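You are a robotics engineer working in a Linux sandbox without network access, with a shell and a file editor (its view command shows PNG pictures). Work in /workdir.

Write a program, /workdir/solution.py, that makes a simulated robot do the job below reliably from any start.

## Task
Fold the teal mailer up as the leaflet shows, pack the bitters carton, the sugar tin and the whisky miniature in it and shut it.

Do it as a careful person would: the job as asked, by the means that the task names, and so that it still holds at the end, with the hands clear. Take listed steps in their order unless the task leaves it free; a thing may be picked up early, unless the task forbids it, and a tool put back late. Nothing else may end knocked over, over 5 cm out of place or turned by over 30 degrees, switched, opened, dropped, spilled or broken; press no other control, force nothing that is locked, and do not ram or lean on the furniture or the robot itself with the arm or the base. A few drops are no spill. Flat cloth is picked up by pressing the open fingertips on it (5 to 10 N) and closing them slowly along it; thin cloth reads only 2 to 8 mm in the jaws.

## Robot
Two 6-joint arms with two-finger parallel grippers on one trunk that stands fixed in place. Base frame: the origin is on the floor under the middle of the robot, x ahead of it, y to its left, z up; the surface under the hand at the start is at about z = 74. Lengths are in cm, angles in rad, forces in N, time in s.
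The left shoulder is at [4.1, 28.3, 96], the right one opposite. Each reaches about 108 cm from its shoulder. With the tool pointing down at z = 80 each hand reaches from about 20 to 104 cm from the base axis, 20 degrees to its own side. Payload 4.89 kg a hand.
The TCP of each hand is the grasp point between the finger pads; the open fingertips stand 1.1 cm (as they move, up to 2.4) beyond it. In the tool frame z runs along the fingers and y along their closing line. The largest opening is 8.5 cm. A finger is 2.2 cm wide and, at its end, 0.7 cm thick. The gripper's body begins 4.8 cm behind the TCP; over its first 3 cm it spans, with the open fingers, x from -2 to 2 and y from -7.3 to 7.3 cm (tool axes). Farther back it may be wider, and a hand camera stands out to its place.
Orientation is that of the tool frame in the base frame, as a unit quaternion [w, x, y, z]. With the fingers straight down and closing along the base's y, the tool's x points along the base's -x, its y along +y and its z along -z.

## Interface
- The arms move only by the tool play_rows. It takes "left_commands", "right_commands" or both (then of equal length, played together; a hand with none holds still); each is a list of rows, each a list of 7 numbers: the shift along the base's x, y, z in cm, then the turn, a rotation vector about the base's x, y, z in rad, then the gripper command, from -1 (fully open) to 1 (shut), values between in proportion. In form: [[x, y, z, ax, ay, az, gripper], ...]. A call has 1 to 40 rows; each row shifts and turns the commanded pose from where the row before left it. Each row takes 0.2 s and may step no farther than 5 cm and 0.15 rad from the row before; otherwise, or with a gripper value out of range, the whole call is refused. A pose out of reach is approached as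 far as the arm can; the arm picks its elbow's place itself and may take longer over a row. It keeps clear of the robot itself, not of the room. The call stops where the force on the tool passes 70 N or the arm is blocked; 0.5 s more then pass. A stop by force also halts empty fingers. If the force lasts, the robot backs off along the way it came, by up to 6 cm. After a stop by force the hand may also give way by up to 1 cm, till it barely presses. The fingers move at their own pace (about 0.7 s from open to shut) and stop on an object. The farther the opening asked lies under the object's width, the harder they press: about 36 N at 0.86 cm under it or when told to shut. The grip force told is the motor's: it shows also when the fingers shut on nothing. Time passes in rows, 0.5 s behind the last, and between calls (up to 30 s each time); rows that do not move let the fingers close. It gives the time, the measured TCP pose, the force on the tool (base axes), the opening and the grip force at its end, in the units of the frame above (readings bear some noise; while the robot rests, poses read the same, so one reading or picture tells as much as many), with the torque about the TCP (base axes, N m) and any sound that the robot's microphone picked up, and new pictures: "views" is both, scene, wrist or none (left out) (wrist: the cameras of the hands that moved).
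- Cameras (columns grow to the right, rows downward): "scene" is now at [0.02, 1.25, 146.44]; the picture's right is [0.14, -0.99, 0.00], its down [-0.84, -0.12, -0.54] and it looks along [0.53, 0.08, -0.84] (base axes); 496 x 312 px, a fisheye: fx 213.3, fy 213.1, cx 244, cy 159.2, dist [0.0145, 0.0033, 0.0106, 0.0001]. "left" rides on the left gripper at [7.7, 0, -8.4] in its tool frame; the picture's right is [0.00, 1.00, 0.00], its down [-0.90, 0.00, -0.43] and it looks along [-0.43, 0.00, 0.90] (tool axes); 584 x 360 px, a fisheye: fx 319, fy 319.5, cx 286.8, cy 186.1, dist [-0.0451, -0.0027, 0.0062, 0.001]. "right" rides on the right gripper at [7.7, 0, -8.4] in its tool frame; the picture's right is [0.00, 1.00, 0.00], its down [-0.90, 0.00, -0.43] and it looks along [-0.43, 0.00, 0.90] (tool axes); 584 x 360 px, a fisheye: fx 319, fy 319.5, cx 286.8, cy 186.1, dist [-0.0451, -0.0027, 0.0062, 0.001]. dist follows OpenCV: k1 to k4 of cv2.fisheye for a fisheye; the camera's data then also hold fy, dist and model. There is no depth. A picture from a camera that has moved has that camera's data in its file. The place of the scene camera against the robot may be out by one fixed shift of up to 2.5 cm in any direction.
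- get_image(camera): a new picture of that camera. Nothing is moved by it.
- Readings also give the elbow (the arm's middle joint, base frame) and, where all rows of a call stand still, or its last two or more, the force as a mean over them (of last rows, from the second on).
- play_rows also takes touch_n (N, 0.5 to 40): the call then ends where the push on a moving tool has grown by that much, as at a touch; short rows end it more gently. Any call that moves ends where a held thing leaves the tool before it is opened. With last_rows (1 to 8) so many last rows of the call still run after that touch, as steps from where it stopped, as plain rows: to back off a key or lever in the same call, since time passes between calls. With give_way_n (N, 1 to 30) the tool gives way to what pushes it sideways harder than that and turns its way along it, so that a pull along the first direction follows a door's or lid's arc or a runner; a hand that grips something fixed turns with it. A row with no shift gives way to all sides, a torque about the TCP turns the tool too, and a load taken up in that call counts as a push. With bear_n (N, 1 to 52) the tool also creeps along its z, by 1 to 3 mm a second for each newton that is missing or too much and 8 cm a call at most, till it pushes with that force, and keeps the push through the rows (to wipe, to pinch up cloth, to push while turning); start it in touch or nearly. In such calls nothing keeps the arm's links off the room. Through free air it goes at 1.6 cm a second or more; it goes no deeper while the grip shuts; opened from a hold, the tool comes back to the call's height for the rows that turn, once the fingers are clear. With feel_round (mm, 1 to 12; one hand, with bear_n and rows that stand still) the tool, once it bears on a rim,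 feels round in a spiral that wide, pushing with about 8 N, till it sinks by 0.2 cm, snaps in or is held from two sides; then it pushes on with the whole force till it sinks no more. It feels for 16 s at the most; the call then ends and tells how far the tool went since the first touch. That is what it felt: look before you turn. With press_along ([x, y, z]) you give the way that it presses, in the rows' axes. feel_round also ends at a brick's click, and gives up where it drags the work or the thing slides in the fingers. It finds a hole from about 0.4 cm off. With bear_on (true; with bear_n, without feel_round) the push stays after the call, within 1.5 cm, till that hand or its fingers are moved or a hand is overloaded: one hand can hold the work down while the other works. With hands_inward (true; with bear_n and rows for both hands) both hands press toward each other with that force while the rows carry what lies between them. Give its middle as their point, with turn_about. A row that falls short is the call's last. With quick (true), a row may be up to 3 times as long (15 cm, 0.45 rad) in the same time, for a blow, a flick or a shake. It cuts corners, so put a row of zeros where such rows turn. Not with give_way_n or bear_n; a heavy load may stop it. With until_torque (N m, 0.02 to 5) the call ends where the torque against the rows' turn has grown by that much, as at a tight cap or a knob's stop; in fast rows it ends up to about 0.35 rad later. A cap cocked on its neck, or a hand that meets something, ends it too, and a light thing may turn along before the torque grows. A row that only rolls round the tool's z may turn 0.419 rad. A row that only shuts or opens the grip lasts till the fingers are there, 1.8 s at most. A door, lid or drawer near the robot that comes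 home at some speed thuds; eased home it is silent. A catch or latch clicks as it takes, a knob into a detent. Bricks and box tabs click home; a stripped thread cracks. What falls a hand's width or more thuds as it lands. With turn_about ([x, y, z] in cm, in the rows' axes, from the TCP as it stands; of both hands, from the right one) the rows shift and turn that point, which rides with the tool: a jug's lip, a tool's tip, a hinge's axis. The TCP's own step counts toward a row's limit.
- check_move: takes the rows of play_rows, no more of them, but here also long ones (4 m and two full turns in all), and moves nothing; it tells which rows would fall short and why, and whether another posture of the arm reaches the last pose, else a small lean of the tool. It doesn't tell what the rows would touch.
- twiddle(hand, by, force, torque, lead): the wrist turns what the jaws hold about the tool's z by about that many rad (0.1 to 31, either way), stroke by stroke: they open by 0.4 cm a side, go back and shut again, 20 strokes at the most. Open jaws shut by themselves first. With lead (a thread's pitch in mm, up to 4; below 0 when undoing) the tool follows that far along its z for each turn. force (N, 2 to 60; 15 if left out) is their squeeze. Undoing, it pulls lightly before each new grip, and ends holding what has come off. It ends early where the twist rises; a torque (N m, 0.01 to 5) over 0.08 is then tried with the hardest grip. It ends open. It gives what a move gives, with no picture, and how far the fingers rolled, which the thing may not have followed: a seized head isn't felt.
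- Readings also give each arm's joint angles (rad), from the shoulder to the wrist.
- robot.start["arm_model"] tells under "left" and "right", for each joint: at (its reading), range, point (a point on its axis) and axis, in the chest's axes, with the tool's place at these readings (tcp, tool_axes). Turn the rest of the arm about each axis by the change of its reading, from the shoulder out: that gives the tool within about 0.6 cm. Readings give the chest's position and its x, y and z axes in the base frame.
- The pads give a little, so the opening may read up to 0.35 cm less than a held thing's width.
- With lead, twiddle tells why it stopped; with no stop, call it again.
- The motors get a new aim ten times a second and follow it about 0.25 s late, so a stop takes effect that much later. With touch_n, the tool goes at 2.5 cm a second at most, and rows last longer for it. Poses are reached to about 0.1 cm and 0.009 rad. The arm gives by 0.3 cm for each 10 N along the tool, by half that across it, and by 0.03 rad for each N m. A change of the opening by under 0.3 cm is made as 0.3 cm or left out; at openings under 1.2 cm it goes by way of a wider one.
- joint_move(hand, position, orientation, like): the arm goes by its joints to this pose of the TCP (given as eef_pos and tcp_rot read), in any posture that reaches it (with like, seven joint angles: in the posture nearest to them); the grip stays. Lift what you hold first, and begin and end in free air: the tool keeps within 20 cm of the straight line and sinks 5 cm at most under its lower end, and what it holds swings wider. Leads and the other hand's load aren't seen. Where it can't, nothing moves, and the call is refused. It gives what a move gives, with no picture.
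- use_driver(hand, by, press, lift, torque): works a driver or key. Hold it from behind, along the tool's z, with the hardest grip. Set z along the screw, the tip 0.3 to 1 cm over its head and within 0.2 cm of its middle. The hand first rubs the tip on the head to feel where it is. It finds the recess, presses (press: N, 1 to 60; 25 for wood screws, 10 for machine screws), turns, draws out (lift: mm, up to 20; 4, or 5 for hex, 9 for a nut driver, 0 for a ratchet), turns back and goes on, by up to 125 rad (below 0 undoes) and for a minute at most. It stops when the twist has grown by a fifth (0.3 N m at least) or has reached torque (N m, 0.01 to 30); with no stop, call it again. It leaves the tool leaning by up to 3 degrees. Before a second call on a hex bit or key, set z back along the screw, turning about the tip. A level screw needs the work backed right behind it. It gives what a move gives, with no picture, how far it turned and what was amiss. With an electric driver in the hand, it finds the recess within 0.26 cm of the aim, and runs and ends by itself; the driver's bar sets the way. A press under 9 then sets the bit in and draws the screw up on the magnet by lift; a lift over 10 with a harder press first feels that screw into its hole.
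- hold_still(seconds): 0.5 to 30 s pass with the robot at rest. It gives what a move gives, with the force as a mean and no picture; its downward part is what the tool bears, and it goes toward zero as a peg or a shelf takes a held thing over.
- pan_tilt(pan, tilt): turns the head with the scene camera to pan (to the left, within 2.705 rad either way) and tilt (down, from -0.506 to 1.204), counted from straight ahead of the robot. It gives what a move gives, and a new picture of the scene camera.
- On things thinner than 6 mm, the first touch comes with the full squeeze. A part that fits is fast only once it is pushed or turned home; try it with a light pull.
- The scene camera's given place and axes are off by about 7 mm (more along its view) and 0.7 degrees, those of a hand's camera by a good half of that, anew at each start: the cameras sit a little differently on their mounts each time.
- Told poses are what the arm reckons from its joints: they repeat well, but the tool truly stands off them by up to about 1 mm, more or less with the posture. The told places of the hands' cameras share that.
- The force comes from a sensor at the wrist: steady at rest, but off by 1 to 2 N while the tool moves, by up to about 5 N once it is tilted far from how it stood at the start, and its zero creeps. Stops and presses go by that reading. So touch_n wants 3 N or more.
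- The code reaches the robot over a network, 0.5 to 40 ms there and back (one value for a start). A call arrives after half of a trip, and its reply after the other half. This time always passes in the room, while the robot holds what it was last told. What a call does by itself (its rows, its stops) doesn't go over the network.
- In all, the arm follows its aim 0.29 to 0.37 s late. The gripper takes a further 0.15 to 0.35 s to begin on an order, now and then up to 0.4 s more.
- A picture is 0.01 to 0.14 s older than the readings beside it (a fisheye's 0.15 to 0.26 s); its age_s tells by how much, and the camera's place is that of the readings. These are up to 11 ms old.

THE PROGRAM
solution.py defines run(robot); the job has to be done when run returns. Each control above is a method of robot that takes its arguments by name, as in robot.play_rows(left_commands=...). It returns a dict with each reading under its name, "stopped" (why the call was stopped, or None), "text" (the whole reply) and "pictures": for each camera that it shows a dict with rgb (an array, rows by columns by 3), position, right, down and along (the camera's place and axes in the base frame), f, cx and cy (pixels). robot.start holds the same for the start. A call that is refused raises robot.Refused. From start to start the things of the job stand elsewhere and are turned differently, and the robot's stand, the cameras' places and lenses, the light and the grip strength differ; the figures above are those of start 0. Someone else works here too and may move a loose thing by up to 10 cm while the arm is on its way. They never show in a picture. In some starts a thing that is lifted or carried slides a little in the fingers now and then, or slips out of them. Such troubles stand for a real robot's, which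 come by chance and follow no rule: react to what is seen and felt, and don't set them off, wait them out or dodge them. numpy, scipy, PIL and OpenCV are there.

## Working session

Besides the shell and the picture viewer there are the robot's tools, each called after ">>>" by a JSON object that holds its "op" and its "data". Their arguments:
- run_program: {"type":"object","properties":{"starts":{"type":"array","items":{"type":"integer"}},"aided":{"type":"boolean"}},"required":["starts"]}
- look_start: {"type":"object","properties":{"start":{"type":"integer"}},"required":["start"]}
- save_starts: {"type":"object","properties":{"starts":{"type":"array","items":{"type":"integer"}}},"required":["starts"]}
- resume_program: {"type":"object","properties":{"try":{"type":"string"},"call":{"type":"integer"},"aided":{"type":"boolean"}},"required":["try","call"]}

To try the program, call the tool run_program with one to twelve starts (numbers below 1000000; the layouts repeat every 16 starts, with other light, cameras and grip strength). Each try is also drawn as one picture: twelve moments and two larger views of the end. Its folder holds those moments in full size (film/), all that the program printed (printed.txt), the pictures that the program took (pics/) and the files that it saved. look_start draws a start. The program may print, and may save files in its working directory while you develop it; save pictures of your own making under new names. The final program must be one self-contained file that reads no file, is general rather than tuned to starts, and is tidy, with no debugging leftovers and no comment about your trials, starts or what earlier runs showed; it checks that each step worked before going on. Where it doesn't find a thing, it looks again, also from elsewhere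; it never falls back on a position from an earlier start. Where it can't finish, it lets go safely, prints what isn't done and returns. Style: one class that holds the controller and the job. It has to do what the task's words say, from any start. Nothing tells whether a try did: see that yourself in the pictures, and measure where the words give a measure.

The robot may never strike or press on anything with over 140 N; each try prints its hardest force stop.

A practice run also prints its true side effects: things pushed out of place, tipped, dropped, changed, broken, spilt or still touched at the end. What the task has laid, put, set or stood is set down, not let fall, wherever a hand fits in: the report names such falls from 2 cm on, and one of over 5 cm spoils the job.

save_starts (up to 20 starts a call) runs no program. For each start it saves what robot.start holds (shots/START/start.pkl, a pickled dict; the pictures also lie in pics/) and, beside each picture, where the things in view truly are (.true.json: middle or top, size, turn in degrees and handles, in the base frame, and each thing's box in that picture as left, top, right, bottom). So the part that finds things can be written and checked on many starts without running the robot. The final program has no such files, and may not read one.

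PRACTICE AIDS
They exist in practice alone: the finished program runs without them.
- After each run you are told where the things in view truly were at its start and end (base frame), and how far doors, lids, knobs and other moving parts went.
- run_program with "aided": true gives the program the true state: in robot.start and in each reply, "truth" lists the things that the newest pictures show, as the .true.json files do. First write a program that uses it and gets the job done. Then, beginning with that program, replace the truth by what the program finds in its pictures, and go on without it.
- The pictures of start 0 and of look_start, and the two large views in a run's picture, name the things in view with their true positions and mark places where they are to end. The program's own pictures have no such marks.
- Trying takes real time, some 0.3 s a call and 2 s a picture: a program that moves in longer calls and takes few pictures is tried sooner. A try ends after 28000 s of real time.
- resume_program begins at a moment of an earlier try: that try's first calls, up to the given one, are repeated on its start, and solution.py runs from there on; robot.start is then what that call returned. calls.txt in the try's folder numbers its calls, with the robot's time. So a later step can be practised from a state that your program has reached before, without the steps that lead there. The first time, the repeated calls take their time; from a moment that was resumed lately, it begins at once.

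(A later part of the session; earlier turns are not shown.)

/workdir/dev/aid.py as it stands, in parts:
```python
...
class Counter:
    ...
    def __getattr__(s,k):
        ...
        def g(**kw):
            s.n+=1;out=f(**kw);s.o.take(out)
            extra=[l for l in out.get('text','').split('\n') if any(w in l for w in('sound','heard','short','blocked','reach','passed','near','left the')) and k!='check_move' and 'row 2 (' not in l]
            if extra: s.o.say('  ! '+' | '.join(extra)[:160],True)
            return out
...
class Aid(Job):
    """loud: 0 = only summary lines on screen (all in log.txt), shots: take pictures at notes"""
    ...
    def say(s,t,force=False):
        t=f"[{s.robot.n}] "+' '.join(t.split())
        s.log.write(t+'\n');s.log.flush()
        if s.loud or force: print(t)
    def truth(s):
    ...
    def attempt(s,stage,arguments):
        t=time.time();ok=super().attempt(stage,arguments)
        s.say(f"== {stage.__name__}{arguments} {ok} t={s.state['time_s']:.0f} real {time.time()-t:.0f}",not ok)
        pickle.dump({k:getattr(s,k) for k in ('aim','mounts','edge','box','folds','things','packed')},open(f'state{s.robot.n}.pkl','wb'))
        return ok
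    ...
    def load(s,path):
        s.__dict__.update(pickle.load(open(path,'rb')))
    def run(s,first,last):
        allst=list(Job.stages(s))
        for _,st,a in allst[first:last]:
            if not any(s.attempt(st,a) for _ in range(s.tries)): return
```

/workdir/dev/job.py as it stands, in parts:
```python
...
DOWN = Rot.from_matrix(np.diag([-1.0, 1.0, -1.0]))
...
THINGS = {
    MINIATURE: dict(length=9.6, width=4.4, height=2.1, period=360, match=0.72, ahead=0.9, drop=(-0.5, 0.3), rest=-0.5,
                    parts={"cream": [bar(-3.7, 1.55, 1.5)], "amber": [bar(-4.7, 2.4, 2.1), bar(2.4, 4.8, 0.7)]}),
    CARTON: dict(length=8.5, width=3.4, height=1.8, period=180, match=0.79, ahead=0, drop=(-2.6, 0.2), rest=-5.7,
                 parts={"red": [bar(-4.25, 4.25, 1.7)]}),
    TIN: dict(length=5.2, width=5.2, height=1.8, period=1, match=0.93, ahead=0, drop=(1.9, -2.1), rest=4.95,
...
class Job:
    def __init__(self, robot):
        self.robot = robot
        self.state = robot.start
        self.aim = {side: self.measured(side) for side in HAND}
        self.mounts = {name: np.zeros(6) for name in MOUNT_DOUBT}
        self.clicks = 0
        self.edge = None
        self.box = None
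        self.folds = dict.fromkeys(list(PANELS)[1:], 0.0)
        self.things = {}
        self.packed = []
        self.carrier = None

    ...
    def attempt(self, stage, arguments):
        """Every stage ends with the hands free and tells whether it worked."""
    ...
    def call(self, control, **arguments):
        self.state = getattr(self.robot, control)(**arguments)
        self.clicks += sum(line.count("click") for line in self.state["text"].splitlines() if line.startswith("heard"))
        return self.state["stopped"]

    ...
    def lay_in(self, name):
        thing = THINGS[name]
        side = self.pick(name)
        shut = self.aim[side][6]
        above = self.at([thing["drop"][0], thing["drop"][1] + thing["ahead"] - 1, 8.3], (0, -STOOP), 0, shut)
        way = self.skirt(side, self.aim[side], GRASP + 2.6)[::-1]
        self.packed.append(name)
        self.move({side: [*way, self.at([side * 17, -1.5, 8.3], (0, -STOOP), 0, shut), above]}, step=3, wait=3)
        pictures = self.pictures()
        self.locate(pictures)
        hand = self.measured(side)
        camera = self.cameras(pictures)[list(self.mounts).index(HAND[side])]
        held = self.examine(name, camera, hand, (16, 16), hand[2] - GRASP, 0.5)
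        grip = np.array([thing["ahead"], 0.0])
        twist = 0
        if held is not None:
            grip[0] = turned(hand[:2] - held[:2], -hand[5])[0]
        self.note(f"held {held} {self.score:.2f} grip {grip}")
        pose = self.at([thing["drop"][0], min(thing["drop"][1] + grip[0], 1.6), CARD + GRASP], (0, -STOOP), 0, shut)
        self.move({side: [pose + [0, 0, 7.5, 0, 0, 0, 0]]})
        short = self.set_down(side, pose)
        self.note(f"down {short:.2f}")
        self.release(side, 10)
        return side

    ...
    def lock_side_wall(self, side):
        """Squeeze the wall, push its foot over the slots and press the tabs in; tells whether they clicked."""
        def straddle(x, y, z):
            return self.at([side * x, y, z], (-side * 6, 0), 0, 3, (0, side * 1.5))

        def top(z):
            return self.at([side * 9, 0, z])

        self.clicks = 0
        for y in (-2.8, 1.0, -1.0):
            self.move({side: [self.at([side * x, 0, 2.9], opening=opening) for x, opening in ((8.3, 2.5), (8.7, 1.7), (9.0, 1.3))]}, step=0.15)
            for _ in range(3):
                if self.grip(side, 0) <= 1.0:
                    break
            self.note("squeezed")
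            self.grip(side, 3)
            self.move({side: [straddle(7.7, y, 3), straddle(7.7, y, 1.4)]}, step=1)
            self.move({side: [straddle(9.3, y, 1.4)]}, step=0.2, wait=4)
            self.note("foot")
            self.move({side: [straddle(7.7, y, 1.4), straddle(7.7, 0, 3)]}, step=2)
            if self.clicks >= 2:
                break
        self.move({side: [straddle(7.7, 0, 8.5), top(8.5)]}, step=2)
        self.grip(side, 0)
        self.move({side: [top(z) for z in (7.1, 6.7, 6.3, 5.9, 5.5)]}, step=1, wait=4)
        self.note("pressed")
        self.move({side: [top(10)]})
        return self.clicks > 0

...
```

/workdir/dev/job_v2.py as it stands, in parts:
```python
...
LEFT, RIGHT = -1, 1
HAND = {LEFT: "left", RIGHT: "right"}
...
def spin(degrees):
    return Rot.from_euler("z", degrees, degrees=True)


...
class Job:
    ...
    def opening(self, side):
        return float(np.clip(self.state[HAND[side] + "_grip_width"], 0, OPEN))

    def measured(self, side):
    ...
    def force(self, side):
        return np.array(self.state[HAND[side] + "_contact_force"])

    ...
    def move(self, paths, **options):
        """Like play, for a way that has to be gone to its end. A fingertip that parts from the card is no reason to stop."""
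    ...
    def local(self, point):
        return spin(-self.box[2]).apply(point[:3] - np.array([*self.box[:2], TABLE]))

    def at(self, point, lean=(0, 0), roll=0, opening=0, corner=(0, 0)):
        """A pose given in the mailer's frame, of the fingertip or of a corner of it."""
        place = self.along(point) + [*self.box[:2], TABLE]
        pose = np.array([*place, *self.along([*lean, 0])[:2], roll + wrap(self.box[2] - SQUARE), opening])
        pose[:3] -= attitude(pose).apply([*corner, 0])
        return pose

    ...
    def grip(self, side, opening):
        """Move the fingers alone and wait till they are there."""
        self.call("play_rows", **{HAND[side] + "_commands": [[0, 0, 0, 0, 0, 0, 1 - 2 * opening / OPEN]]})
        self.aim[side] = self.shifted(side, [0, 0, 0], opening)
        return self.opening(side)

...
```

>>> {"op": "resume_program", "data": {"try": "043_start2", "call": 153, "aided": true}}

```text
start 2: the program ran to its end; ended at 334 s after 5 calls; force stops 0; side effects: wj gift front is still touched; wj gift right side is still touched; wj gift right inner is still touched; picture: runs/044_start2/film.png
truly, at the start (base frame, cm): teal mailer middle [77.2, -2.3, 74.1], turned -23.0 degrees; bitters carton middle [67.3, -33.2, 74.9], turned 158.0 degrees; teal mailer inside top [77.4, -1.9, 74.3], turned -23.0 degrees; sugar tin middle [66.2, -21.1, 74.9], turned 107.0 degrees; whisky miniature middle [73.9, 34.9, 75.0], turned 73.0 degrees; teal mailer left back ear middle [70.0, 10.2, 74.1], turned to 0.0 degrees (shut 90.0, open 0.0); teal mailer left lid wing middle [74.3, 18.1, 74.1], turned to 0.0 degrees (shut 90.0, open 0.0); teal mailer left inner wall middle [59.0, 5.3, 74.1], turned to -0.0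 degrees (shut 90.0, open 0.0); teal mailer left wall top middle [62.3, 4.0, 74.1], turned to -0.0 degrees (shut 90.0, open 0.0); teal mailer left outer wall middle [65.6, 2.6, 74.1], turned to -0.0 degrees (shut 90.0, open 0.0); teal mailer left front ear middle [63.2, -5.9, 74.1], turned to -0.0 degrees (shut 90.0, open 0.0); teal mailer lid middle [84.0, 14.0, 74.1], turned to -0.0 degrees (shut 90.0, open 0.0); teal mailer back wall middle [80.7, 5.9, 74.1], turned to -0.0 degrees (shut 90.0, open 0.0); teal mailer front wall middle [73.8, -10.5, 74.1], turned to 0.0 degrees (shut 90.0, open 0.0); teal mailer tuck flap middle [87.3, 21.7, 74.1], turned to -0.0 degrees (shut 90.0, open 0.0); teal mailer right lid wing middle [93.8, 9.9, 74.1], turned to 0.0 degrees (shut 90.0, open 0.0)
truly, at the end (base frame, cm): teal mailer middle [65.8, -0.1, 74.1], turned -90.0 degrees; bitters carton middle [67.3, -33.2, 74.9], turned 158.0 degrees; teal mailer inside top [66.2, -0.1, 74.3], turned -90.0 degrees; sugar tin middle [80.9, -36.0, 74.9], turned 107.0 degrees; whisky miniature middle [73.9, 34.9, 75.0], turned 73.0 degrees; teal mailer right wall top middle [65.9, -9.1, 80.8], turned to 69.8 degrees (shut 90.0, open 0.0); teal mailer right inner wall middle [65.9, -8.8, 77.7], turned to 110.2 degrees (shut 90.0, open 0.0); teal mailer right outer wall middle [65.9, -9.4, 77.4], turned to 90.0 degrees (shut 90.0, open 0.0); teal mailer right front ear middle [62.7, -9.1, 77.3], turned to 89.6 degrees (shut 90.0, open 0.0); teal mailer front wall middle [60.1, -0.1, 77.4], turned to 89.5 degrees (shut 90.0, open 0.0); teal mailer right back ear middle [69.3, -9.1, 77.5], turned to 89.6 degrees (shut 90.0, open 0.0); teal mailer left front ear middle [62.6, 9.0,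 77.3], turned to 87.5 degrees (shut 90.0, open 0.0); teal mailer right lid wing middle [72.6, -10.6, 86.1], turned to 0.3 degrees (shut 90.0, open 0.0); teal mailer left back ear middle [69.2, 9.3, 77.5], turned to 81.5 degrees (shut 90.0, open 0.0); teal mailer back wall middle [71.7, 0.0, 77.4], turned to 84.9 degrees (shut 90.0, open 0.0); teal mailer left outer wall middle [65.7, 12.5, 74.2], turned to 0.7 degrees (shut 90.0, open 0.0)
truly, parts that move: teal mailer left back ear turns from 90 (shut) to 0 (open) degrees: 0 at the start, -32.7 to 145.9 on the way, 81.5 at the end; teal mailer left lid wing turns from 90 (shut) to 0 (open) degrees: 0 at the start, 0 to 1.4 on the way, 1.2 at the end; teal mailer left inner wall turns from 90 (shut) to 0 (open) degrees: -0 at the start, -0 to 0.4 on the way, 0.2 at the end; teal mailer left wall top turns from 90 (shut) to 0 (open) degrees: -0 at the start, -0.3 to 0.9 on the way, 0.9 at the end; teal mailer left outer wall turns from 90 (shut) to 0 (open) degrees: -0 at the start, -0 to 11.9 on the way, 0.7 at the end; teal mailer left front ear turns from 90 (shut) to 0 (open) degrees: -0 at the start, -19.6 to 150.1 on the way, 87.5 at the end; teal mailer lid turns from 90 (shut) to 0 (open) degrees: -0 at the start, -0 to 8.2 on the way, 0 at the end; teal mailer back wall turns from 90 (shut) to 0 (open) degrees: -0 at the start, -0.6 to 149.4 on the way, 84.9 at the end
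[2] squeezed: l[-2.91 -5.52 3.14]F[ 2. 0. 13.]w0.3 r[ 9.07 -0.02 3.28]F[-1. -2. 3.]w0.9 true-[ 0.2 -0. 0.1] F=90 B=85 RO=90 RT=69 RI=111 LFe=88 RFe=90 LBe=82 RBe=90
[3] z2.8: l[-2.91 -5.52 3.13]F[ 2. 1. 13.]w0.3 r[ 9.08 -0.02 3.27]F[-0. -5. 13.]w0.9 true-[ 0.2 -0. 0.1] F=90 B=85 RO=90 RT=69 RI=111 LFe=88 RFe=90 LBe=82 RBe=90
[4] z2.4: l[-2.92 -5.52 3.13]F[ 1. 2. 12.]w0.3 r[ 9.08 -0.01 3.26]F[ 1. -6. 21.]w0.9 true-[ 0.2 -0. 0.1] F=90 B=85 RO=90 RT=69 RI=111 LFe=88 RFe=90 LBe=82 RBe=90
[5] z2.0: l[-2.91 -5.53 3.12]F[ 1. 3. 11.]w0.3 r[ 9.07 -0.01 3.25]F[ 2. -9. 29.]w0.9 true-[ 0.2 -0. 0.1] F=90 B=85 RO=90 RT=70 RI=110 LFe=88 RFe=90 LBe=82 RBe=90
```

```bash
cd /workdir
cat > solution.py <<'E'
import sys; sys.path.insert(0,'/workdir/dev')
from aid import *
def run(robot):
    j=Aid(robot); j.load('/workdir/runs/043_start2/state81.pkl')
    j.aim={s:j.measured(s) for s in HAND}; j.aim[LEFT][6]=0; side=RIGHT
    def note(t):
        T=j.T; print(t,j.local(j.measured(side)).round(2),spin(-j.box[2]).apply(j.force(side)).round(),round(j.opening(side),2),[T['teal mailer right '+k]['now'] for k in ('outer wall','wall top','inner wall')],j.clicks)
    def straddle(x, y, z): return j.at([side * x, y, z], (-side * 6, 0), 0, 3, (0, side * 1.5))
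    def top(z): return j.at([side * 9, 0, z])
    def squeeze(z=2.9):
        j.move({side: [j.at([side * x, 0, z], opening=opening) for x, opening in ((8.3, 2.5), (8.7, 1.7), (9.0, 1.3))]}, step=0.15)
        for _ in range(3):
            if j.grip(side, 0) <= 1.0: break
        note('squeezed'); j.grip(side,3); note('open')
    def press():
        j.move({side: [straddle(7.7, 0, 8.5), top(8.5)]}, step=2); j.grip(side,0); note('above')
        j.move({side: [top(z) for z in (7.1, 6.7, 6.3, 5.9, 5.5)]}, step=1, wait=4); note('pressed')
        j.move({side:[top(8.5)]},wait=2); note('off')
        j.move({side:[j.at([8.6,0,8.5],opening=4),j.at([8.6,0,3],opening=4)]})
    def foot(y):
        j.move({side: [straddle(7.7, y, 3), straddle(7.7, y, 2.2)]}, step=1)
        j.move({side: [straddle(9.4, y, 2.2)]}, step=0.2, wait=2); note('foot')
        j.move({side: [straddle(9.4, y, 0.7)]}, step=0.2, wait=2); note('dragged')
        j.move({side: [straddle(7.7, y, 0.9), straddle(7.7, 0, 3)]}, step=2); note('away')
    squeeze(); press()
    if j.clicks<2: foot(0); press()
    if j.clicks<2: squeeze(); foot(0); press()
E
```

```text
(no output)
```

>>> {"op": "resume_program", "data": {"try": "043_start2", "call": 153, "aided": true}}

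```text
start 2: the program ran to its end; ended at 356 s after 17 calls; force stops 0; side effects: wj gift front is still touched; picture: runs/045_start2/film.png
truly, at the start (base frame, cm): teal mailer middle [77.2, -2.3, 74.1], turned -23.0 degrees; bitters carton middle [67.3, -33.2, 74.9], turned 158.0 degrees; teal mailer inside top [77.4, -1.9, 74.3], turned -23.0 degrees; sugar tin middle [66.2, -21.1, 74.9], turned 107.0 degrees; whisky miniature middle [73.9, 34.9, 75.0], turned 73.0 degrees; teal mailer left back ear middle [70.0, 10.2, 74.1], turned to 0.0 degrees (shut 90.0, open 0.0); teal mailer left lid wing middle [74.3, 18.1, 74.1], turned to 0.0 degrees (shut 90.0, open 0.0); teal mailer left inner wall middle [59.0, 5.3, 74.1], turned to -0.0 degrees (shut 90.0, open 0.0); teal mailer left wall top middle [62.3, 4.0, 74.1], turned to -0.0 degrees (shut 90.0, open 0.0); teal mailer left outer wall middle [65.6, 2.6, 74.1], turned to -0.0 degrees (shut 90.0, open 0.0); teal mailer left front ear middle [63.2, -5.9, 74.1], turned to -0.0 degrees (shut 90.0, open 0.0); teal mailer lid middle [84.0, 14.0, 74.1], turned to -0.0 degrees (shut 90.0, open 0.0); teal mailer back wall middle [80.7, 5.9, 74.1], turned to -0.0 degrees (shut 90.0, open 0.0); teal mailer front wall middle [73.8, -10.5, 74.1], turned to 0.0 degrees (shut 90.0, open 0.0); teal mailer tuck flap middle [87.3, 21.7, 74.1], turned to -0.0 degrees (shut 90.0, open 0.0); teal mailer right lid wing middle [93.8, 9.9, 74.1], turned to 0.0 degrees (shut 90.0, open 0.0)
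truly, at the end (base frame, cm): teal mailer middle [65.8, 0.0, 74.2], turned -90.0 degrees; bitters carton middle [67.3, -33.2, 74.9], turned 158.0 degrees; teal mailer inside top [66.2, 0.0, 74.3], turned -90.0 degrees; sugar tin middle [80.9, -36.0, 74.9], turned 107.0 degrees; whisky miniature middle [73.9, 34.9, 75.0], turned 73.0 degrees; teal mailer right wall top middle [65.8, -9.0, 80.7], turned to 89.3 degrees (shut 90.0, open 0.0); teal mailer right inner wall middle [65.8, -8.6, 77.5], turned to 90.0 degrees (shut 90.0, open 0.0); teal mailer right outer wall middle [65.8, -9.4, 77.4], turned to 89.6 degrees (shut 90.0, open 0.0); teal mailer right front ear middle [62.7, -9.0, 77.3], turned to 89.5 degrees (shut 90.0, open 0.0); teal mailer front wall middle [60.1, 0.0, 77.4], turned to 89.8 degrees (shut 90.0, open 0.0); teal mailer left front ear middle [62.6, 9.1, 77.3], turned to 87.5 degrees (shut 90.0, open 0.0); teal mailer right lid wing middle [71.9, -10.6, 86.2], turned to 0.3 degrees (shut 90.0, open 0.0); teal mailer back wall middle [71.5, 0.0, 77.4], turned to 88.0 degrees (shut 90.0, open 0.0); teal mailer left back ear middle [69.0, 9.4, 77.4], turned to 81.5 degrees (shut 90.0, open 0.0); teal mailer left outer wall middle [65.7, 12.6, 74.2], turned to 0.7 degrees (shut 90.0, open 0.0); teal mailer lid middle [71.9, 0.0, 86.1], turned to 0.0 degrees (shut 90.0, open 0.0)
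truly, parts that move: teal mailer left back ear turns from 90 (shut) to 0 (open) degrees: 0 at the start, 0 to 81.5 on the way, 81.5 at the end; teal mailer left lid wing turns from 90 (shut) to 0 (open) degrees: 0 at the start, 0 to 0 on the way, 0 at the end; teal mailer left inner wall turns from 90 (shut) to 0 (open) degrees: -0 at the start, -0 to -0 on the way, -0 at the end; teal mailer left wall top turns from 90 (shut) to 0 (open) degrees: -0 at the start, -0 to -0 on the way, -0 at the end; teal mailer left outer wall turns from 90 (shut) to 0 (open) degrees: -0 at the start, -0 to 0.7 on the way, 0.7 at the end; teal mailer left front ear turns from 90 (shut) to 0 (open) degrees: -0 at the start, -0 to 87.5 on the way, 87.5 at the end; teal mailer lid turns from 90 (shut) to 0 (open) degrees: -0 at the start, -0 to -0 on the way, 0 at the end; teal mailer back wall turns from 90 (shut) to 0 (open) degrees: -0 at the start, -0 to 88 on the way, 88 at the end
squeezed [ 9.12 -0.03  3.08] [-1. -2.  4.] 0.93 [90.0, 69.8, 110.3] 0
open [ 9.13 -0.05  3.18] [-1. -0. -1.] 3.01 [89.9, 69.4, 109.4] 0
above [ 9.1  -0.02  8.47] [-0. -0. -0.] 0.0 [89.9, 69.4, 109.3] 0
pressed [8.99 0.01 6.88] [ 3. -8. 32.] 0.0 [90.3, 69.5, 109.2] 0
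off [9.01 0.01 8.41] [-0. -0. -1.] 0.0 [89.9, 69.5, 109.1] 0
foot [10.44 -0.12  2.22] [-12.  -3.  -2.] 3.14 [90.0, 70.4, 109.7] 0
[11] ! heard: click, click
dragged [10.47  0.05  1.2 ] [-11.  -1.   8.] 3.14 [89.7, 80.3, 100.0] 2
away [9.28 0.   3.08] [-0.  0. -0.] 3.01 [89.6, 80.3, 99.0] 2
above [9.08 0.01 8.41] [ 0. -0. -0.] 0.0 [89.6, 80.3, 99.0] 2
pressed [8.94 0.02 6.72] [-0. -8. 30.] 0.0 [90.4, 90.5, 89.9] 2
off [9.05 0.01 8.36] [-1. -0. -0.] 0.0 [89.6, 89.3, 90.0] 2
```

```bash
cd /workdir
python3 - <<'E'
s=open('dev/job.py').read()
def rep(a,b):
    global s
    assert s.count(a)==1,(s.count(a),a)
    s=s.replace(a,b)
rep("        self.clicks = 0\n        self.edge","        self.clicks = dict.fromkeys(HAND, 0)\n        self.edge")
rep('''        self.clicks += sum(line.count("click") for line in self.state["text"].splitlines() if line.startswith("heard"))
''','''        heard = sum(line.count("click") for line in self.state["text"].splitlines() if line.startswith("heard"))
        for side in HAND:
            self.clicks[side] += heard * (HAND[side] + "_commands" in arguments)
''')
rep('''        self.clicks = 0
        for y in (-2.8, 1.0, -1.0):''','''        for y in (0, -2.8, 1.0):''')
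rep('''            self.move({side: [straddle(7.7, y, 3), straddle(7.7, y, 1.4)]}, step=1)
            self.move({side: [straddle(9.3, y, 1.4)]}, step=0.2, wait=4)
            self.note("foot")
            self.move({side: [straddle(7.7, y, 1.4), straddle(7.7, 0, 3)]}, step=2)
            if self.clicks >= 2:''','''            self.move({side: [straddle(7.7, y, 3), straddle(7.7, y, 2.2)]}, step=1)
            self.move({side: [straddle(9.4, y, 2.2)] * 3 + [straddle(9.4, y, 0.7)]}, step=0.2, wait=2)
            self.note("foot")
            self.move({side: [straddle(7.7, y, 0.9), straddle(7.7, 0, 3)]}, step=2)
            if self.clicks[side] >= 2:''')
rep("        return self.clicks > 0","        return self.clicks[side] >= 2")
rep('''"""Squeeze the wall, push its foot over the slots and press the tabs in; tells whether they clicked."""''','''"""Squeeze the wall, stroke its foot down into the slots and press it home; tells whether both tabs clicked."""''')
rep("        twist = 0\n","")
open('dev/job.py','w').write(s)
s=open('dev/aid.py').read()
s=s.replace("('aim','mounts','edge','box','folds','things','packed')","('aim','mounts','edge','box','folds','things','packed','clicks')")
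s=s.replace("""            if not any(s.attempt(st,a) for _ in range(s.tries)): return""","""            if not any(s.attempt(st,a) for _ in range(s.tries)): return
        s.say('END '+s.truth()+' '+' '.join(f"{n[:3]}@{s.local(np.array(s.T[n]['centre'])).round(1)}" for n in THINGS if n in s.T),True)""")
s=s.replace("if extra: s.o.say('  ! '+' | '.join(extra)[:160],True)","if extra: s.o.say('  ! '+' | '.join(extra)[:130],not any(w in extra[0] for w in ('heard: click','left the tool')))")
open('dev/aid.py','w').write(s)
E
cat > solution.py <<'E'
import sys; sys.path.insert(0,'/workdir/dev')
from aid import *
def run(robot):
    j=Aid(robot); j.loud=False; j.tries=2
    j.run(0,14)
E
```

```text
(no output)
```

>>> {"op": "run_program", "data": {"starts": [8,4,12,13,6,10], "aided": true}}

```text
start 8: the program ran to its end; ended at 587 s after 286 calls; force stops 0; side effects: none; picture: runs/046_start8/film.png
truly, at the start (base frame, cm): teal mailer middle [66.1, 3.9, 74.1], turned -154.0 degrees; bitters carton middle [70.5, -39.7, 74.9], turned 91.0 degrees; teal mailer inside top [66.2, 3.5, 74.3], turned -154.0 degrees; sugar tin middle [65.2, -26.5, 74.9], turned 100.0 degrees; whisky miniature middle [55.8, 30.3, 75.0], turned -166.0 degrees; teal mailer front wall middle [62.2, 11.9, 74.1], turned to 0.0 degrees (shut 90.0, open 0.0); teal mailer left front ear middle [72.6, 16.8, 74.1], turned to -0.0 degrees (shut 90.0, open 0.0); teal mailer tuck flap middle [77.4, -19.5, 74.1], turned to -0.0 degrees (shut 90.0, open 0.0); teal mailer right front ear middle [51.9, 6.8, 74.1], turned to -0.0 degrees (shut 90.0, open 0.0); teal mailer right lid wing middle [64.2, -16.6, 74.1], turned to 0.0 degrees (shut 90.0, open 0.0); teal mailer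 left outer wall middle [77.4, 9.4, 74.1], turned to -0.0 degrees (shut 90.0, open 0.0); teal mailer lid middle [73.7, -12.0, 74.1], turned to -0.0 degrees (shut 90.0, open 0.0); teal mailer right outer wall middle [54.7, -1.6, 74.1], turned to -0.0 degrees (shut 90.0, open 0.0); teal mailer left wall top middle [80.6, 10.9, 74.1], turned to 0.0 degrees (shut 90.0, open 0.0); teal mailer right wall top middle [51.5, -3.1, 74.1], turned to 0.0 degrees (shut 90.0, open 0.0); leaflet middle [97.6, -14.1, 87.3], turned -107.0 degrees
truly, at the end (base frame, cm): teal mailer middle [54.8, 0.5, 74.1], turned -88.0 degrees; bitters carton middle [70.5, -39.7, 74.9], turned 91.0 degrees; teal mailer inside top [55.2, 0.5, 74.3], turned -88.0 degrees; sugar tin middle [55.9, -37.0, 74.9], turned 100.0 degrees; whisky miniature middle [55.6, 37.0, 75.0], turned -180.0 degrees; teal mailer left lid wing middle [60.5, 11.3, 86.2], turned to -0.4 degrees (shut 90.0, open 0.0); teal mailer right lid wing middle [61.0, -9.9, 86.2], turned to 0.4 degrees (shut 90.0, open 0.0); teal mailer tuck flap middle [61.0, 0.7, 94.5], turned to 0.5 degrees (shut 90.0, open 0.0); teal mailer right wall top middle [55.0, -8.5, 80.6], turned to 92.3 degrees (shut 90.0, open 0.0); teal mailer left inner wall middle [54.4, 14.7, 78.9], turned to 53.6 degrees (shut 90.0, open 0.0); teal mailer lid middle [60.7, 0.7, 86.1], turned to -0.8 degrees (shut 90.0, open 0.0); teal mailer left front ear middle [51.4, 9.7, 77.3], turned to 84.1 degrees (shut 90.0, open 0.0); teal mailer right outer wall middle [55.0, -8.8, 77.4], turned to 89.6 degrees (shut 90.0, open 0.0); teal mailer right front ear middle [51.9, -8.6, 77.3], turned to 89.5 degrees (shut 90.0, open 0.0); teal mailer right inner wall middle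 [55.0, -8.1, 77.4], turned to 87.0 degrees (shut 90.0, open 0.0); teal mailer left back ear middle [57.7, 9.8, 77.3], turned to 86.2 degrees (shut 90.0, open 0.0)
truly, parts that move: teal mailer front wall turns from 90 (shut) to 0 (open) degrees: 0 at the start, -3.4 to 143.9 on the way, 90.3 at the end; teal mailer left front ear turns from 90 (shut) to 0 (open) degrees: -0 at the start, -20.6 to 153 on the way, 84.1 at the end; teal mailer tuck flap turns from 90 (shut) to 0 (open) degrees: -0 at the start, -0 to 0.7 on the way, 0.5 at the end; teal mailer right front ear turns from 90 (shut) to 0 (open) degrees: -0 at the start, -20.6 to 150.2 on the way, 89.5 at the end; teal mailer right lid wing turns from 90 (shut) to 0 (open) degrees: 0 at the start, 0 to 0.5 on the way, 0.4 at the end; teal mailer left outer wall turns from 90 (shut) to 0 (open) degrees: -0 at the start, -0 to 90.4 on the way, 12.3 at the end; teal mailer lid turns from 90 (shut) to 0 (open) degrees: -0 at the start, -1.4 to 8.2 on the way, -0.8 at the end; teal mailer right outer wall turns from 90 (shut) to 0 (open) degrees: -0 at the start, -0.1 to 90.4 on the way, 89.6 at the end
[16] survey 0.94 edge 43.0 [ 66.03 3.91 -154.17] true-[ 0.1 -0. 0.2]
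[236] == fold_side_wall(-1,) False t=471 real 301
[286] == fold_side_wall(-1,) False t=587 real 345

start 4: the program ran to its end; ended at 770 s after 392 calls; force stops 0; side effects: none; picture: runs/046_start4/film.png
truly, at the start (base frame, cm): teal mailer middle [68.3, -12.7, 74.1], turned 120.0 degrees; bitters carton middle [74.3, -41.1, 74.9], turned 12.0 degrees; teal mailer inside top [68.0, -12.9, 74.3], turned 120.0 degrees; sugar tin middle [61.6, -54.1, 74.9], turned -148.0 degrees; whisky miniature middle [79.8, 23.2, 75.0], turned -35.0 degrees; teal mailer right wall top middle [60.1, 1.2, 74.1], turned to 0.0 degrees (shut 90.0, open 0.0); teal mailer right inner wall middle [58.3, 4.3, 74.1], turned to 0.0 degrees (shut 90.0, open 0.0); teal mailer right outer wall middle [61.9, -1.8, 74.1], turned to -0.0 degrees (shut 90.0, open 0.0); teal mailer right front ear middle [70.1, 1.6, 74.1], turned to -0.0 degrees (shut 90.0, open 0.0); teal mailer right back ear middle [54.9, -7.2, 74.1], turned to 0.0 degrees (shut 90.0, open 0.0); teal mailer front wall middle [76.0, -8.2, 74.1], turned to 0.0 degrees (shut 90.0, open 0.0); teal mailer back wall middle [60.6, -17.2, 74.1], turned to -0.0 degrees (shut 90.0, open 0.0); teal mailer left lid wing middle [58.4, -30.8, 74.1], turned to 0.0 degrees (shut 90.0, open 0.0); teal mailer right lid wing middle [47.7, -12.5, 74.1], turned to -0.0 degrees (shut 90.0, open 0.0); teal mailer left back ear middle [66.5, -27.1, 74.1], turned to 0.0 degrees (shut 90.0, open 0.0); teal mailer lid middle [53.1, -21.6, 74.1], turned to -0.0 degrees (shut 90.0, open 0.0)
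truly, at the end (base frame, cm): teal mailer right wall top middle [60.6, -8.6, 80.7], turned to 82.1 degrees (shut 90.0, open 0.0); teal mailer left wall top middle [60.4, 9.4, 80.6], turned to 93.0 degrees (shut 90.0, open 0.0); teal mailer right lid wing middle [60.7, -7.9, 78.1], turned to 89.1 degrees (shut 90.0, open 0.0); teal mailer left lid wing middle [60.5, 8.6, 78.1], turned to 89.1 degrees (shut 90.0, open 0.0); teal mailer right outer wall middle [60.6, -9.0, 77.4], turned to 89.6 degrees (shut 90.0, open 0.0); teal mailer right inner wall middle [60.6, -8.3, 77.5], turned to 97.2 degrees (shut 90.0, open 0.0); teal mailer left outer wall middle [60.4, 9.7, 77.4], turned to 89.6 degrees (shut 90.0, open 0.0); teal mailer left inner wall middle [60.4, 9.0, 77.4], turned to 86.4 degrees (shut 90.0, open 0.0); teal mailer lid middle [60.5, 0.4, 80.5], turned to 90.7 degrees (shut 90.0, open 0.0); teal mailer front wall middle [54.8, 0.3, 77.4], turned to 89.2 degrees (shut 90.0, open 0.0); teal mailer back wall middle [66.1, 0.5, 77.4], turned to 91.2 degrees (shut 90.0, open 0.0)
truly, parts that move: teal mailer right wall top turns from 90 (shut) to 0 (open) degrees: 0 at the start, -0.8 to 89.4 on the way, 82.1 at the end; teal mailer right inner wall turns from 90 (shut) to 0 (open) degrees: 0 at the start, -0.1 to 110.7 on the way, 97.2 at the end; teal mailer right outer wall turns from 90 (shut) to 0 (open) degrees: -0 at the start, -0 to 90.5 on the way, 89.6 at the end; teal mailer right front ear turns from 90 (shut) to 0 (open) degrees: -0 at the start, -22.6 to 155.2 on the way, 89.5 at the end; teal mailer right back ear turns from 90 (shut) to 0 (open) degrees: 0 at the start, -33.4 to 146.2 on the way, 89.5 at the end; teal mailer front wall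 turns from 90 (shut) to 0 (open) degrees: 0 at the start, -3.6 to 144.6 on the way, 89.2 at the end; teal mailer back wall turns from 90 (shut) to 0 (open) degrees: -0 at the start, -0.5 to 149.5 on the way, 91.2 at the end; teal mailer left lid wing turns from 90 (shut) to 0 (open) degrees: 0 at the start, 0 to 152.4 on the way, 89.1 at the end
[16] survey 0.91 edge 53.2 [ 68.32 -12.65 120.41] true-[-0. -0. -0.4]
[392] END whi@[-0.5 0.3 1.3] bit@[-6.2 0.3 1.2] sug@[ 4.9 -2.1 1.2]

start 12: the program ran to its end; ended at 247 s after 131 calls; force stops 0; side effects: none; picture: runs/046_start12/film.png
truly, at the start (base frame, cm): teal mailer middle [62.6, 1.9, 74.1], turned -9.0 degrees; bitters carton middle [80.4, -14.1, 74.9], turned 38.0 degrees; teal mailer inside top [62.6, 2.3, 74.3], turned -9.0 degrees; sugar tin middle [51.0, -18.5, 74.9], turned -56.0 degrees; whisky miniature middle [53.6, 35.9, 75.0], turned 160.0 degrees; teal mailer left lid wing middle [55.0, 21.1, 74.1], turned to 0.0 degrees (shut 90.0, open 0.0); teal mailer left back ear middle [52.7, 12.5, 74.1], turned to 0.0 degrees (shut 90.0, open 0.0); teal mailer lid middle [65.5, 19.3, 74.1], turned to -0.0 degrees (shut 90.0, open 0.0); teal mailer back wall middle [64.0, 10.7, 74.1], turned to -0.0 degrees (shut 90.0, open 0.0); teal mailer right front ear middle [72.5, -8.6, 74.1], turned to -0.0 degrees (shut 90.0, open 0.0); teal mailer front wall middle [61.1, -6.8, 74.1], turned to 0.0 degrees (shut 90.0, open 0.0); teal mailer left outer wall middle [50.1, 4.0, 74.1], turned to -0.0 degrees (shut 90.0, open 0.0); teal mailer left wall top middle [46.6, 4.6, 74.1], turned to -0.0 degrees (shut 90.0, open 0.0); teal mailer tuck flap middle [66.8, 27.6, 74.1],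 turned to -0.0 degrees (shut 90.0, open 0.0); teal mailer left inner wall middle [43.1, 5.2, 74.1], turned to -0.0 degrees (shut 90.0, open 0.0); teal mailer left front ear middle [49.8, -4.8, 74.1], turned to -0.0 degrees (shut 90.0, open 0.0)
truly, at the end (base frame, cm): teal mailer middle [46.0, 0.1, 74.1], turned -90.0 degrees; bitters carton middle [72.8, -31.9, 74.9], turned 0.0 degrees; teal mailer inside top [46.4, 0.1, 74.3], turned -90.0 degrees; sugar tin middle [51.8, -37.0, 74.9], turned -57.0 degrees; whisky miniature middle [53.6, 35.9, 75.0], turned 160.0 degrees; teal mailer left lid wing middle [53.2, 10.6, 86.1], turned to 1.3 degrees (shut 90.0, open 0.0); teal mailer right lid wing middle [53.1, -10.6, 86.1], turned to 0.5 degrees (shut 90.0, open 0.0); teal mailer tuck flap middle [54.2, 0.0, 94.4], turned to 0.5 degrees (shut 90.0, open 0.0); teal mailer lid middle [53.2, 0.0, 86.0], turned to 0.3 degrees (shut 90.0, open 0.0); teal mailer left front ear middle [39.8, 11.6, 77.2], turned to -9.3 degrees (shut 90.0, open 0.0); teal mailer right front ear middle [39.6, -11.3, 77.2], turned to -9.3 degrees (shut 90.0, open 0.0); teal mailer left back ear middle [52.6, 11.5, 77.2], turned to -11.2 degrees (shut 90.0, open 0.0); teal mailer right back ear middle [52.7, -11.4, 77.1], turned to -15.8 degrees (shut 90.0, open 0.0); teal mailer left inner wall middle [46.1, 19.8, 74.2], turned to 0.2 degrees (shut 90.0, open 0.0); teal mailer left wall top middle [46.1, 16.3, 74.2], turned to -0.2 degrees (shut 90.0, open 0.0); teal mailer right inner wall middle [45.9, -19.6, 74.2], turned to 0.1 degrees (shut 90.0, open 0.0)
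truly, parts that move: teal mailer left lid wing turns from 90 (shut) to 0 (open) degrees: 0 at the start, 0 to 1.4 on the way, 1.3 at the end; teal mailer left back ear turns from 90 (shut) to 0 (open) degrees: 0 at the start, -33 to 0.9 on the way, -11.2 at the end; teal mailer lid turns from 90 (shut) to 0 (open) degrees: -0 at the start, -0 to 8.3 on the way, 0.3 at the end; teal mailer back wall turns from 90 (shut) to 0 (open) degrees: -0 at the start, -0.5 to 149.8 on the way, 82.5 at the end; teal mailer right front ear turns from 90 (shut) to 0 (open) degrees: -0 at the start, -21.8 to 0.5 on the way, -9.3 at the end; teal mailer front wall turns from 90 (shut) to 0 (open) degrees: 0 at the start, -3.4 to 144.3 on the way, 86 at the end; teal mailer left outer wall turns from 90 (shut) to 0 (open) degrees: -0 at the start, -0 to 0.4 on the way, 0 at the end; teal mailer left wall top turns from 90 (shut) to 0 (open) degrees: -0 at the start, -0.4 to -0 on the way, -0.2 at the end
[16] survey 0.94 edge 43.0 [62.5 1.99 -9.44] true-[ 0.1 -0.1 0.4]
[112] seen False 0.36 [ 45.65 0.05 -89.66] F:84 | true-[ 0.3 -0. -0.3] LFe=-6 RFe=-6 LBe=-11 RBe=-16
[116] seen False 0.35 [ 45.65 0.05 -89.66] F:84 | true-[ 0.3 -0. -0.3] LFe=-6 RFe=-6 LBe=-11 RBe=-16
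[116] == fold_front_wall() False t=211 real 108
[127] seen False 0.35 [ 45.65 0.05 -89.66] F:84 | true-[ 0.4 0.1 -0.3] LFe=-9 RFe=-9 LBe=-11 RBe=-16
[131] seen False 0.34 [ 45.65 0.05 -89.66] F:84 | true-[ 0.4 0.1 -0.3] LFe=-9 RFe=-9 LBe=-11 RBe=-16
[131] == fold_front_wall() False t=247 real 89

start 13: the program ran to its end; ended at 642 s after 328 calls; force stops 0; side effects: none; picture: runs/046_start13/film.png
truly, at the start (base frame, cm): teal mailer middle [57.0, -16.6, 74.1], turned -64.0 degrees; bitters carton middle [81.8, -30.2, 74.9], turned 150.0 degrees; teal mailer inside top [57.4, -16.5, 74.3], turned -64.0 degrees; sugar tin middle [57.6, -45.5, 74.9], turned 173.0 degrees; whisky miniature middle [72.7, 19.4, 75.0], turned 134.0 degrees; teal mailer left inner wall middle [48.3, 1.0, 74.1], turned to 0.0 degrees (shut 90.0, open 0.0); teal mailer left back ear middle [59.8, -2.4, 74.1], turned to 0.0 degrees (shut 90.0, open 0.0); teal mailer left wall top middle [49.9, -2.1, 74.1], turned to 0.0 degrees (shut 90.0, open 0.0); teal mailer left outer wall middle [51.4, -5.4, 74.1], turned to -0.0 degrees (shut 90.0, open 0.0); teal mailer left lid wing middle [68.2, 0.7, 74.1], turned to 0.0 degrees (shut 90.0, open 0.0); teal mailer right inner wall middle [65.8, -34.3, 74.1], turned to 0.0 degrees (shut 90.0, open 0.0); teal mailer right wall top middle [64.2, -31.1, 74.1], turned to 0.0 degrees (shut 90.0, open 0.0); teal mailer left front ear middle [44.1, -10.2, 74.1], turned to -0.0 degrees (shut 90.0, open 0.0); teal mailer right front ear middle [54.3, -30.8, 74.1], turned to -0.0 degrees (shut 90.0, open 0.0); teal mailer right outer wall middle [62.6, -27.9, 74.1], turned to -0.0 degrees (shut 90.0, open 0.0); teal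 mailer back wall middle [65.0, -12.7, 74.1], turned to -0.0 degrees (shut 90.0, open 0.0)
truly, at the end (base frame, cm): teal mailer right wall top middle [55.2, -8.9, 80.6], turned to 91.7 degrees (shut 90.0, open 0.0); teal mailer left wall top middle [55.3, 9.1, 80.6], turned to 92.8 degrees (shut 90.0, open 0.0); teal mailer right lid wing middle [55.3, -8.1, 78.1], turned to 89.1 degrees (shut 90.0, open 0.0); teal mailer left lid wing middle [55.4, 8.4, 78.1], turned to 89.1 degrees (shut 90.0, open 0.0); teal mailer right outer wall middle [55.2, -9.2, 77.4], turned to 89.6 degrees (shut 90.0, open 0.0); teal mailer left outer wall middle [55.3, 9.5, 77.4], turned to 89.6 degrees (shut 90.0, open 0.0); teal mailer right inner wall middle [55.2, -8.5, 77.4], turned to 87.6 degrees (shut 90.0, open 0.0); teal mailer left inner wall middle [55.3, 8.8, 77.4], turned to 86.5 degrees (shut 90.0, open 0.0); teal mailer lid middle [55.3, 0.1, 80.5], turned to 90.3 degrees (shut 90.0, open 0.0); teal mailer front wall middle [49.5, 0.2, 77.4], turned to 89.2 degrees (shut 90.0, open 0.0); teal mailer back wall middle [60.8, 0.1, 77.4], turned to 91.2 degrees (shut 90.0, open 0.0)
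truly, parts that move: teal mailer left inner wall turns from 90 (shut) to 0 (open) degrees: 0 at the start, 0 to 100.4 on the way, 86.5 at the end; teal mailer left back ear turns from 90 (shut) to 0 (open) degrees: 0 at the start, -31.9 to 146.5 on the way, 89.5 at the end; teal mailer left wall top turns from 90 (shut) to 0 (open) degrees: 0 at the start, -0.3 to 99.2 on the way, 92.8 at the end; teal mailer left outer wall turns from 90 (shut) to 0 (open) degrees: -0 at the start, -0 to 90.4 on the way, 89.6 at the end; teal mailer left lid wing turns from 90 (shut) to 0 (open) degrees: 0 at the start, 0 to 149.2 on the way, 89.1 at the end; teal mailer right inner wall turns from 90 (shut) to 0 (open) degrees: 0 at the start, 0 to 109.3 on the way, 87.6 at the end; teal mailer right wall top turns from 90 (shut) to 0 (open) degrees: 0 at the start, -0.8 to 95.1 on the way, 91.7 at the end; teal mailer left front ear turns from 90 (shut) to 0 (open) degrees: -0 at the start, -21.6 to 150.8 on the way, 89.5 at the end
[16] survey 0.90 edge 43.0 [ 57. -16.57 -63.59] true-[ 0. -0. -0.4]
[328] END whi@[-0.7 0.3 1.3] bit@[-6.4 0.5 1.2] sug@[ 4.8 -2.1 1.2]

start 6: the program ran to its end; ended at 487 s after 222 calls; force stops 0; side effects: none; picture: runs/046_start6/film.png
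truly, at the start (base frame, cm): teal mailer middle [71.4, 1.5, 74.1], turned -114.0 degrees; bitters carton middle [53.0, -42.4, 74.9], turned -85.0 degrees; teal mailer inside top [71.8, 1.3, 74.3], turned -114.0 degrees; sugar tin middle [73.9, -38.0, 74.9], turned 16.0 degrees; whisky miniature middle [61.4, 33.8, 75.0], turned -69.0 degrees; teal mailer left front ear middle [68.1, 15.6, 74.1], turned to -0.0 degrees (shut 90.0, open 0.0); teal mailer front wall middle [63.3, 5.1, 74.1], turned to 0.0 degrees (shut 90.0, open 0.0); teal mailer left outer wall middle [76.5, 13.0, 74.1], turned to -0.0 degrees (shut 90.0, open 0.0); teal mailer left wall top middle [78.0, 16.3, 74.1], turned to 0.0 degrees (shut 90.0, open 0.0); teal mailer left inner wall middle [79.4, 19.5, 74.1], turned to 0.0 degrees (shut 90.0, open 0.0); teal mailer right front ear middle [58.7, -5.5, 74.1], turned to -0.0 degrees (shut 90.0, open 0.0); teal mailer right inner wall middle [63.4, -16.5, 74.1], turned to 0.0 degrees (shut 90.0, open 0.0); teal mailer left back ear middle [84.1, 8.4, 74.1], turned to 0.0 degrees (shut 90.0, open 0.0); teal mailer right wall top middle [64.8, -13.3, 74.1], turned to 0.0 degrees (shut 90.0, open 0.0); teal mailer right outer wall middle [66.3, -10.0, 74.1], turned to -0.0 degrees (shut 90.0, open 0.0); teal mailer back wall middle [79.6, -2.2, 74.1], turned to -0.0 degrees (shut 90.0, open 0.0)
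truly, at the end (base frame, cm): teal mailer middle [55.8, -0.6, 74.1], turned -91.0 degrees; bitters carton middle [53.0, -42.4, 74.9], turned -85.0 degrees; teal mailer inside top [56.2, -0.6, 74.3], turned -91.0 degrees; sugar tin middle [73.9, -38.0, 74.9], turned 16.0 degrees; whisky miniature middle [61.4, 33.8, 75.0], turned -69.0 degrees; teal mailer right lid wing middle [62.5, -11.3, 86.1], turned to 0.0 degrees (shut 90.0, open 0.0); teal mailer left lid wing middle [62.8, 9.9, 86.1], turned to 0.9 degrees (shut 90.0, open 0.0); teal mailer right inner wall middle [55.6, -14.3, 79.8], turned to 6.9 degrees (shut 90.0, open 0.0); teal mailer tuck flap middle [63.6, -0.7, 94.4], turned to 0.5 degrees (shut 90.0, open 0.0); teal mailer left front ear middle [52.6, 8.5, 77.4], turned to 88.6 degrees (shut 90.0, open 0.0); teal mailer right front ear middle [52.3, -9.6, 77.4], turned to 88.9 degrees (shut 90.0, open 0.0); teal mailer right wall top middle [55.5, -15.9, 76.7], turned to 91.1 degrees (shut 90.0, open 0.0); teal mailer lid middle [62.7, -0.7, 86.1], turned to -0.8 degrees (shut 90.0, open 0.0); teal mailer right back ear middle [59.1, -9.8, 77.5], turned to 87.7 degrees (shut 90.0, open 0.0); teal mailer left back ear middle [59.4, 8.5, 77.5], turned to 85.1 degrees (shut 90.0, open 0.0); teal mailer right outer wall middle [55.6, -13.0, 75.3], turned to 20.0 degrees (shut 90.0, open 0.0)
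truly, parts that move: teal mailer left front ear turns from 90 (shut) to 0 (open) degrees: -0 at the start, -20.4 to 151.7 on the way, 88.6 at the end; teal mailer front wall turns from 90 (shut) to 0 (open) degrees: 0 at the start, -3.9 to 143.8 on the way, 86.2 at the end; teal mailer left outer wall turns from 90 (shut) to 0 (open) degrees: -0 at the start, -0 to 11.9 on the way, 0.1 at the end; teal mailer left wall top turns from 90 (shut) to 0 (open) degrees: 0 at the start, -0.5 to 0.5 on the way, 0.4 at the end; teal mailer left inner wall turns from 90 (shut) to 0 (open) degrees: 0 at the start, 0 to 0.6 on the way, 0.2 at the end; teal mailer right front ear turns from 90 (shut) to 0 (open) degrees: -0 at the start, -20.4 to 151.4 on the way, 88.9 at the end; teal mailer right inner wall turns from 90 (shut) to 0 (open) degrees: 0 at the start, -38.2 to 111.1 on the way, 6.9 at the end; teal mailer left back ear turns from 90 (shut) to 0 (open) degrees: 0 at the start, -31.4 to 146.6 on the way, 85.1 at the end
[16] survey 0.91 edge 48.2 [ 71.39 1.49 -114.12] true-[0. 0. 0.1]
[78] seen False 0.37 [ 50.97 0.03 -90.34] F:84 | true-[ 0.2 0.1 -0.7] LFe=-7 RFe=-7 LBe=-10 RBe=-15
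[82] seen False 0.35 [ 50.97 0.03 -90.34] F:84 | true-[ 0.2 0.1 -0.7] LFe=-7 RFe=-7 LBe=-10 RBe=-15
[82] == fold_front_wall() False t=159 real 140
[93] seen False 0.37 [ 50.97 0.03 -90.34] F:84 | true-[ 0.3 0.1 -0.7] LFe=-8 RFe=-8 LBe=-10 RBe=-14
[182] == fold_side_wall(1,) False t=400 real 382
[222] == fold_side_wall(1,) False t=487 real 316

start 10: the program ran to its end; ended at 618 s after 301 calls; force stops 0; side effects: none; picture: runs/046_start10/film.png
truly, at the start (base frame, cm): teal mailer middle [70.5, -12.2, 74.1], turned -118.0 degrees; bitters carton middle [74.0, -38.1, 74.9], turned 15.0 degrees; teal mailer inside top [70.9, -12.4, 74.3], turned -118.0 degrees; sugar tin middle [61.0, -46.5, 74.9], turned 78.0 degrees; whisky miniature middle [87.4, 27.5, 75.0], turned 80.0 degrees; teal mailer right inner wall middle [61.3, -29.6, 74.1], turned to 0.0 degrees (shut 90.0, open 0.0); teal mailer right wall top middle [62.9, -26.5, 74.1], turned to 0.0 degrees (shut 90.0, open 0.0); teal mailer right front ear middle [57.4, -18.2, 74.1], turned to -0.0 degrees (shut 90.0, open 0.0); teal mailer left front ear middle [68.2, 2.1, 74.1], turned to -0.0 degrees (shut 90.0, open 0.0); teal mailer right outer wall middle [64.6, -23.3, 74.1], turned to -0.0 degrees (shut 90.0, open 0.0); teal mailer front wall middle [62.7, -8.0, 74.1], turned to 0.0 degrees (shut 90.0, open 0.0); teal mailer right back ear middle [72.9, -26.4, 74.1], turned to 0.0 degrees (shut 90.0, open 0.0); teal mailer left outer wall middle [76.4, -1.0, 74.1], turned to -0.0 degrees (shut 90.0, open 0.0); teal mailer left wall top middle [78.1, 2.1, 74.1], turned to 0.0 degrees (shut 90.0, open 0.0); teal mailer left inner wall middle [79.7, 5.2, 74.1], turned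 to 0.0 degrees (shut 90.0, open 0.0); teal mailer right lid wing middle [81.1, -29.8, 74.1], turned to 0.0 degrees (shut 90.0, open 0.0)
truly, at the end (base frame, cm): teal mailer left wall top middle [60.9, 9.0, 80.6], turned to 92.6 degrees (shut 90.0, open 0.0); teal mailer right wall top middle [60.7, -9.1, 80.7], turned to 89.7 degrees (shut 90.0, open 0.0); teal mailer left lid wing middle [60.9, 8.2, 78.2], turned to 89.0 degrees (shut 90.0, open 0.0); teal mailer right lid wing middle [60.7, -8.3, 78.2], turned to 89.0 degrees (shut 90.0, open 0.0); teal mailer left outer wall middle [60.9, 9.3, 77.4], turned to 89.6 degrees (shut 90.0, open 0.0); teal mailer right outer wall middle [60.6, -9.4, 77.4], turned to 89.6 degrees (shut 90.0, open 0.0); teal mailer right inner wall middle [60.7, -8.7, 77.5], turned to 89.7 degrees (shut 90.0, open 0.0); teal mailer lid middle [60.8, -0.1, 80.6], turned to 89.4 degrees (shut 90.0, open 0.0); teal mailer tuck flap middle [55.4, 0.0, 77.7], turned to 90.3 degrees (shut 90.0, open 0.0); teal mailer front wall middle [55.1, 0.0, 77.4], turned to 89.3 degrees (shut 90.0, open 0.0); teal mailer back wall middle [66.4, -0.1, 77.4], turned to 91.0 degrees (shut 90.0, open 0.0)
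truly, parts that move: teal mailer right inner wall turns from 90 (shut) to 0 (open) degrees: 0 at the start, 0 to 111 on the way, 89.7 at the end; teal mailer right wall top turns from 90 (shut) to 0 (open) degrees: 0 at the start, -0.8 to 91.9 on the way, 89.7 at the end; teal mailer right front ear turns from 90 (shut) to 0 (open) degrees: -0 at the start, -19.8 to 150.7 on the way, 89.5 at the end; teal mailer left front ear turns from 90 (shut) to 0 (open) degrees: -0 at the start, -19.8 to 152.4 on the way, 89.5 at the end; teal mailer right outer wall turns from 90 (shut) to 0 (open) degrees: -0 at the start, -0.1 to 90.4 on the way, 89.6 at the end; teal mailer front wall turns from 90 (shut) to 0 (open) degrees: 0 at the start, -3.3 to 143.6 on the way, 89.3 at the end; teal mailer right back ear turns from 90 (shut) to 0 (open) degrees: 0 at the start, -34.2 to 144 on the way, 89.5 at the end; teal mailer left outer wall turns from 90 (shut) to 0 (open) degrees: -0 at the start, -0 to 90.4 on the way, 89.6 at the end
[16] survey 0.93 edge 53.2 [ 70.54 -12.2 -118.05] true-[-0. -0. 0.1]
[301] END whi@[-0.6 0.3 1.3] bit@[-6.2 0.3 1.2] sug@[ 4.7 -2.2 1.2]
```

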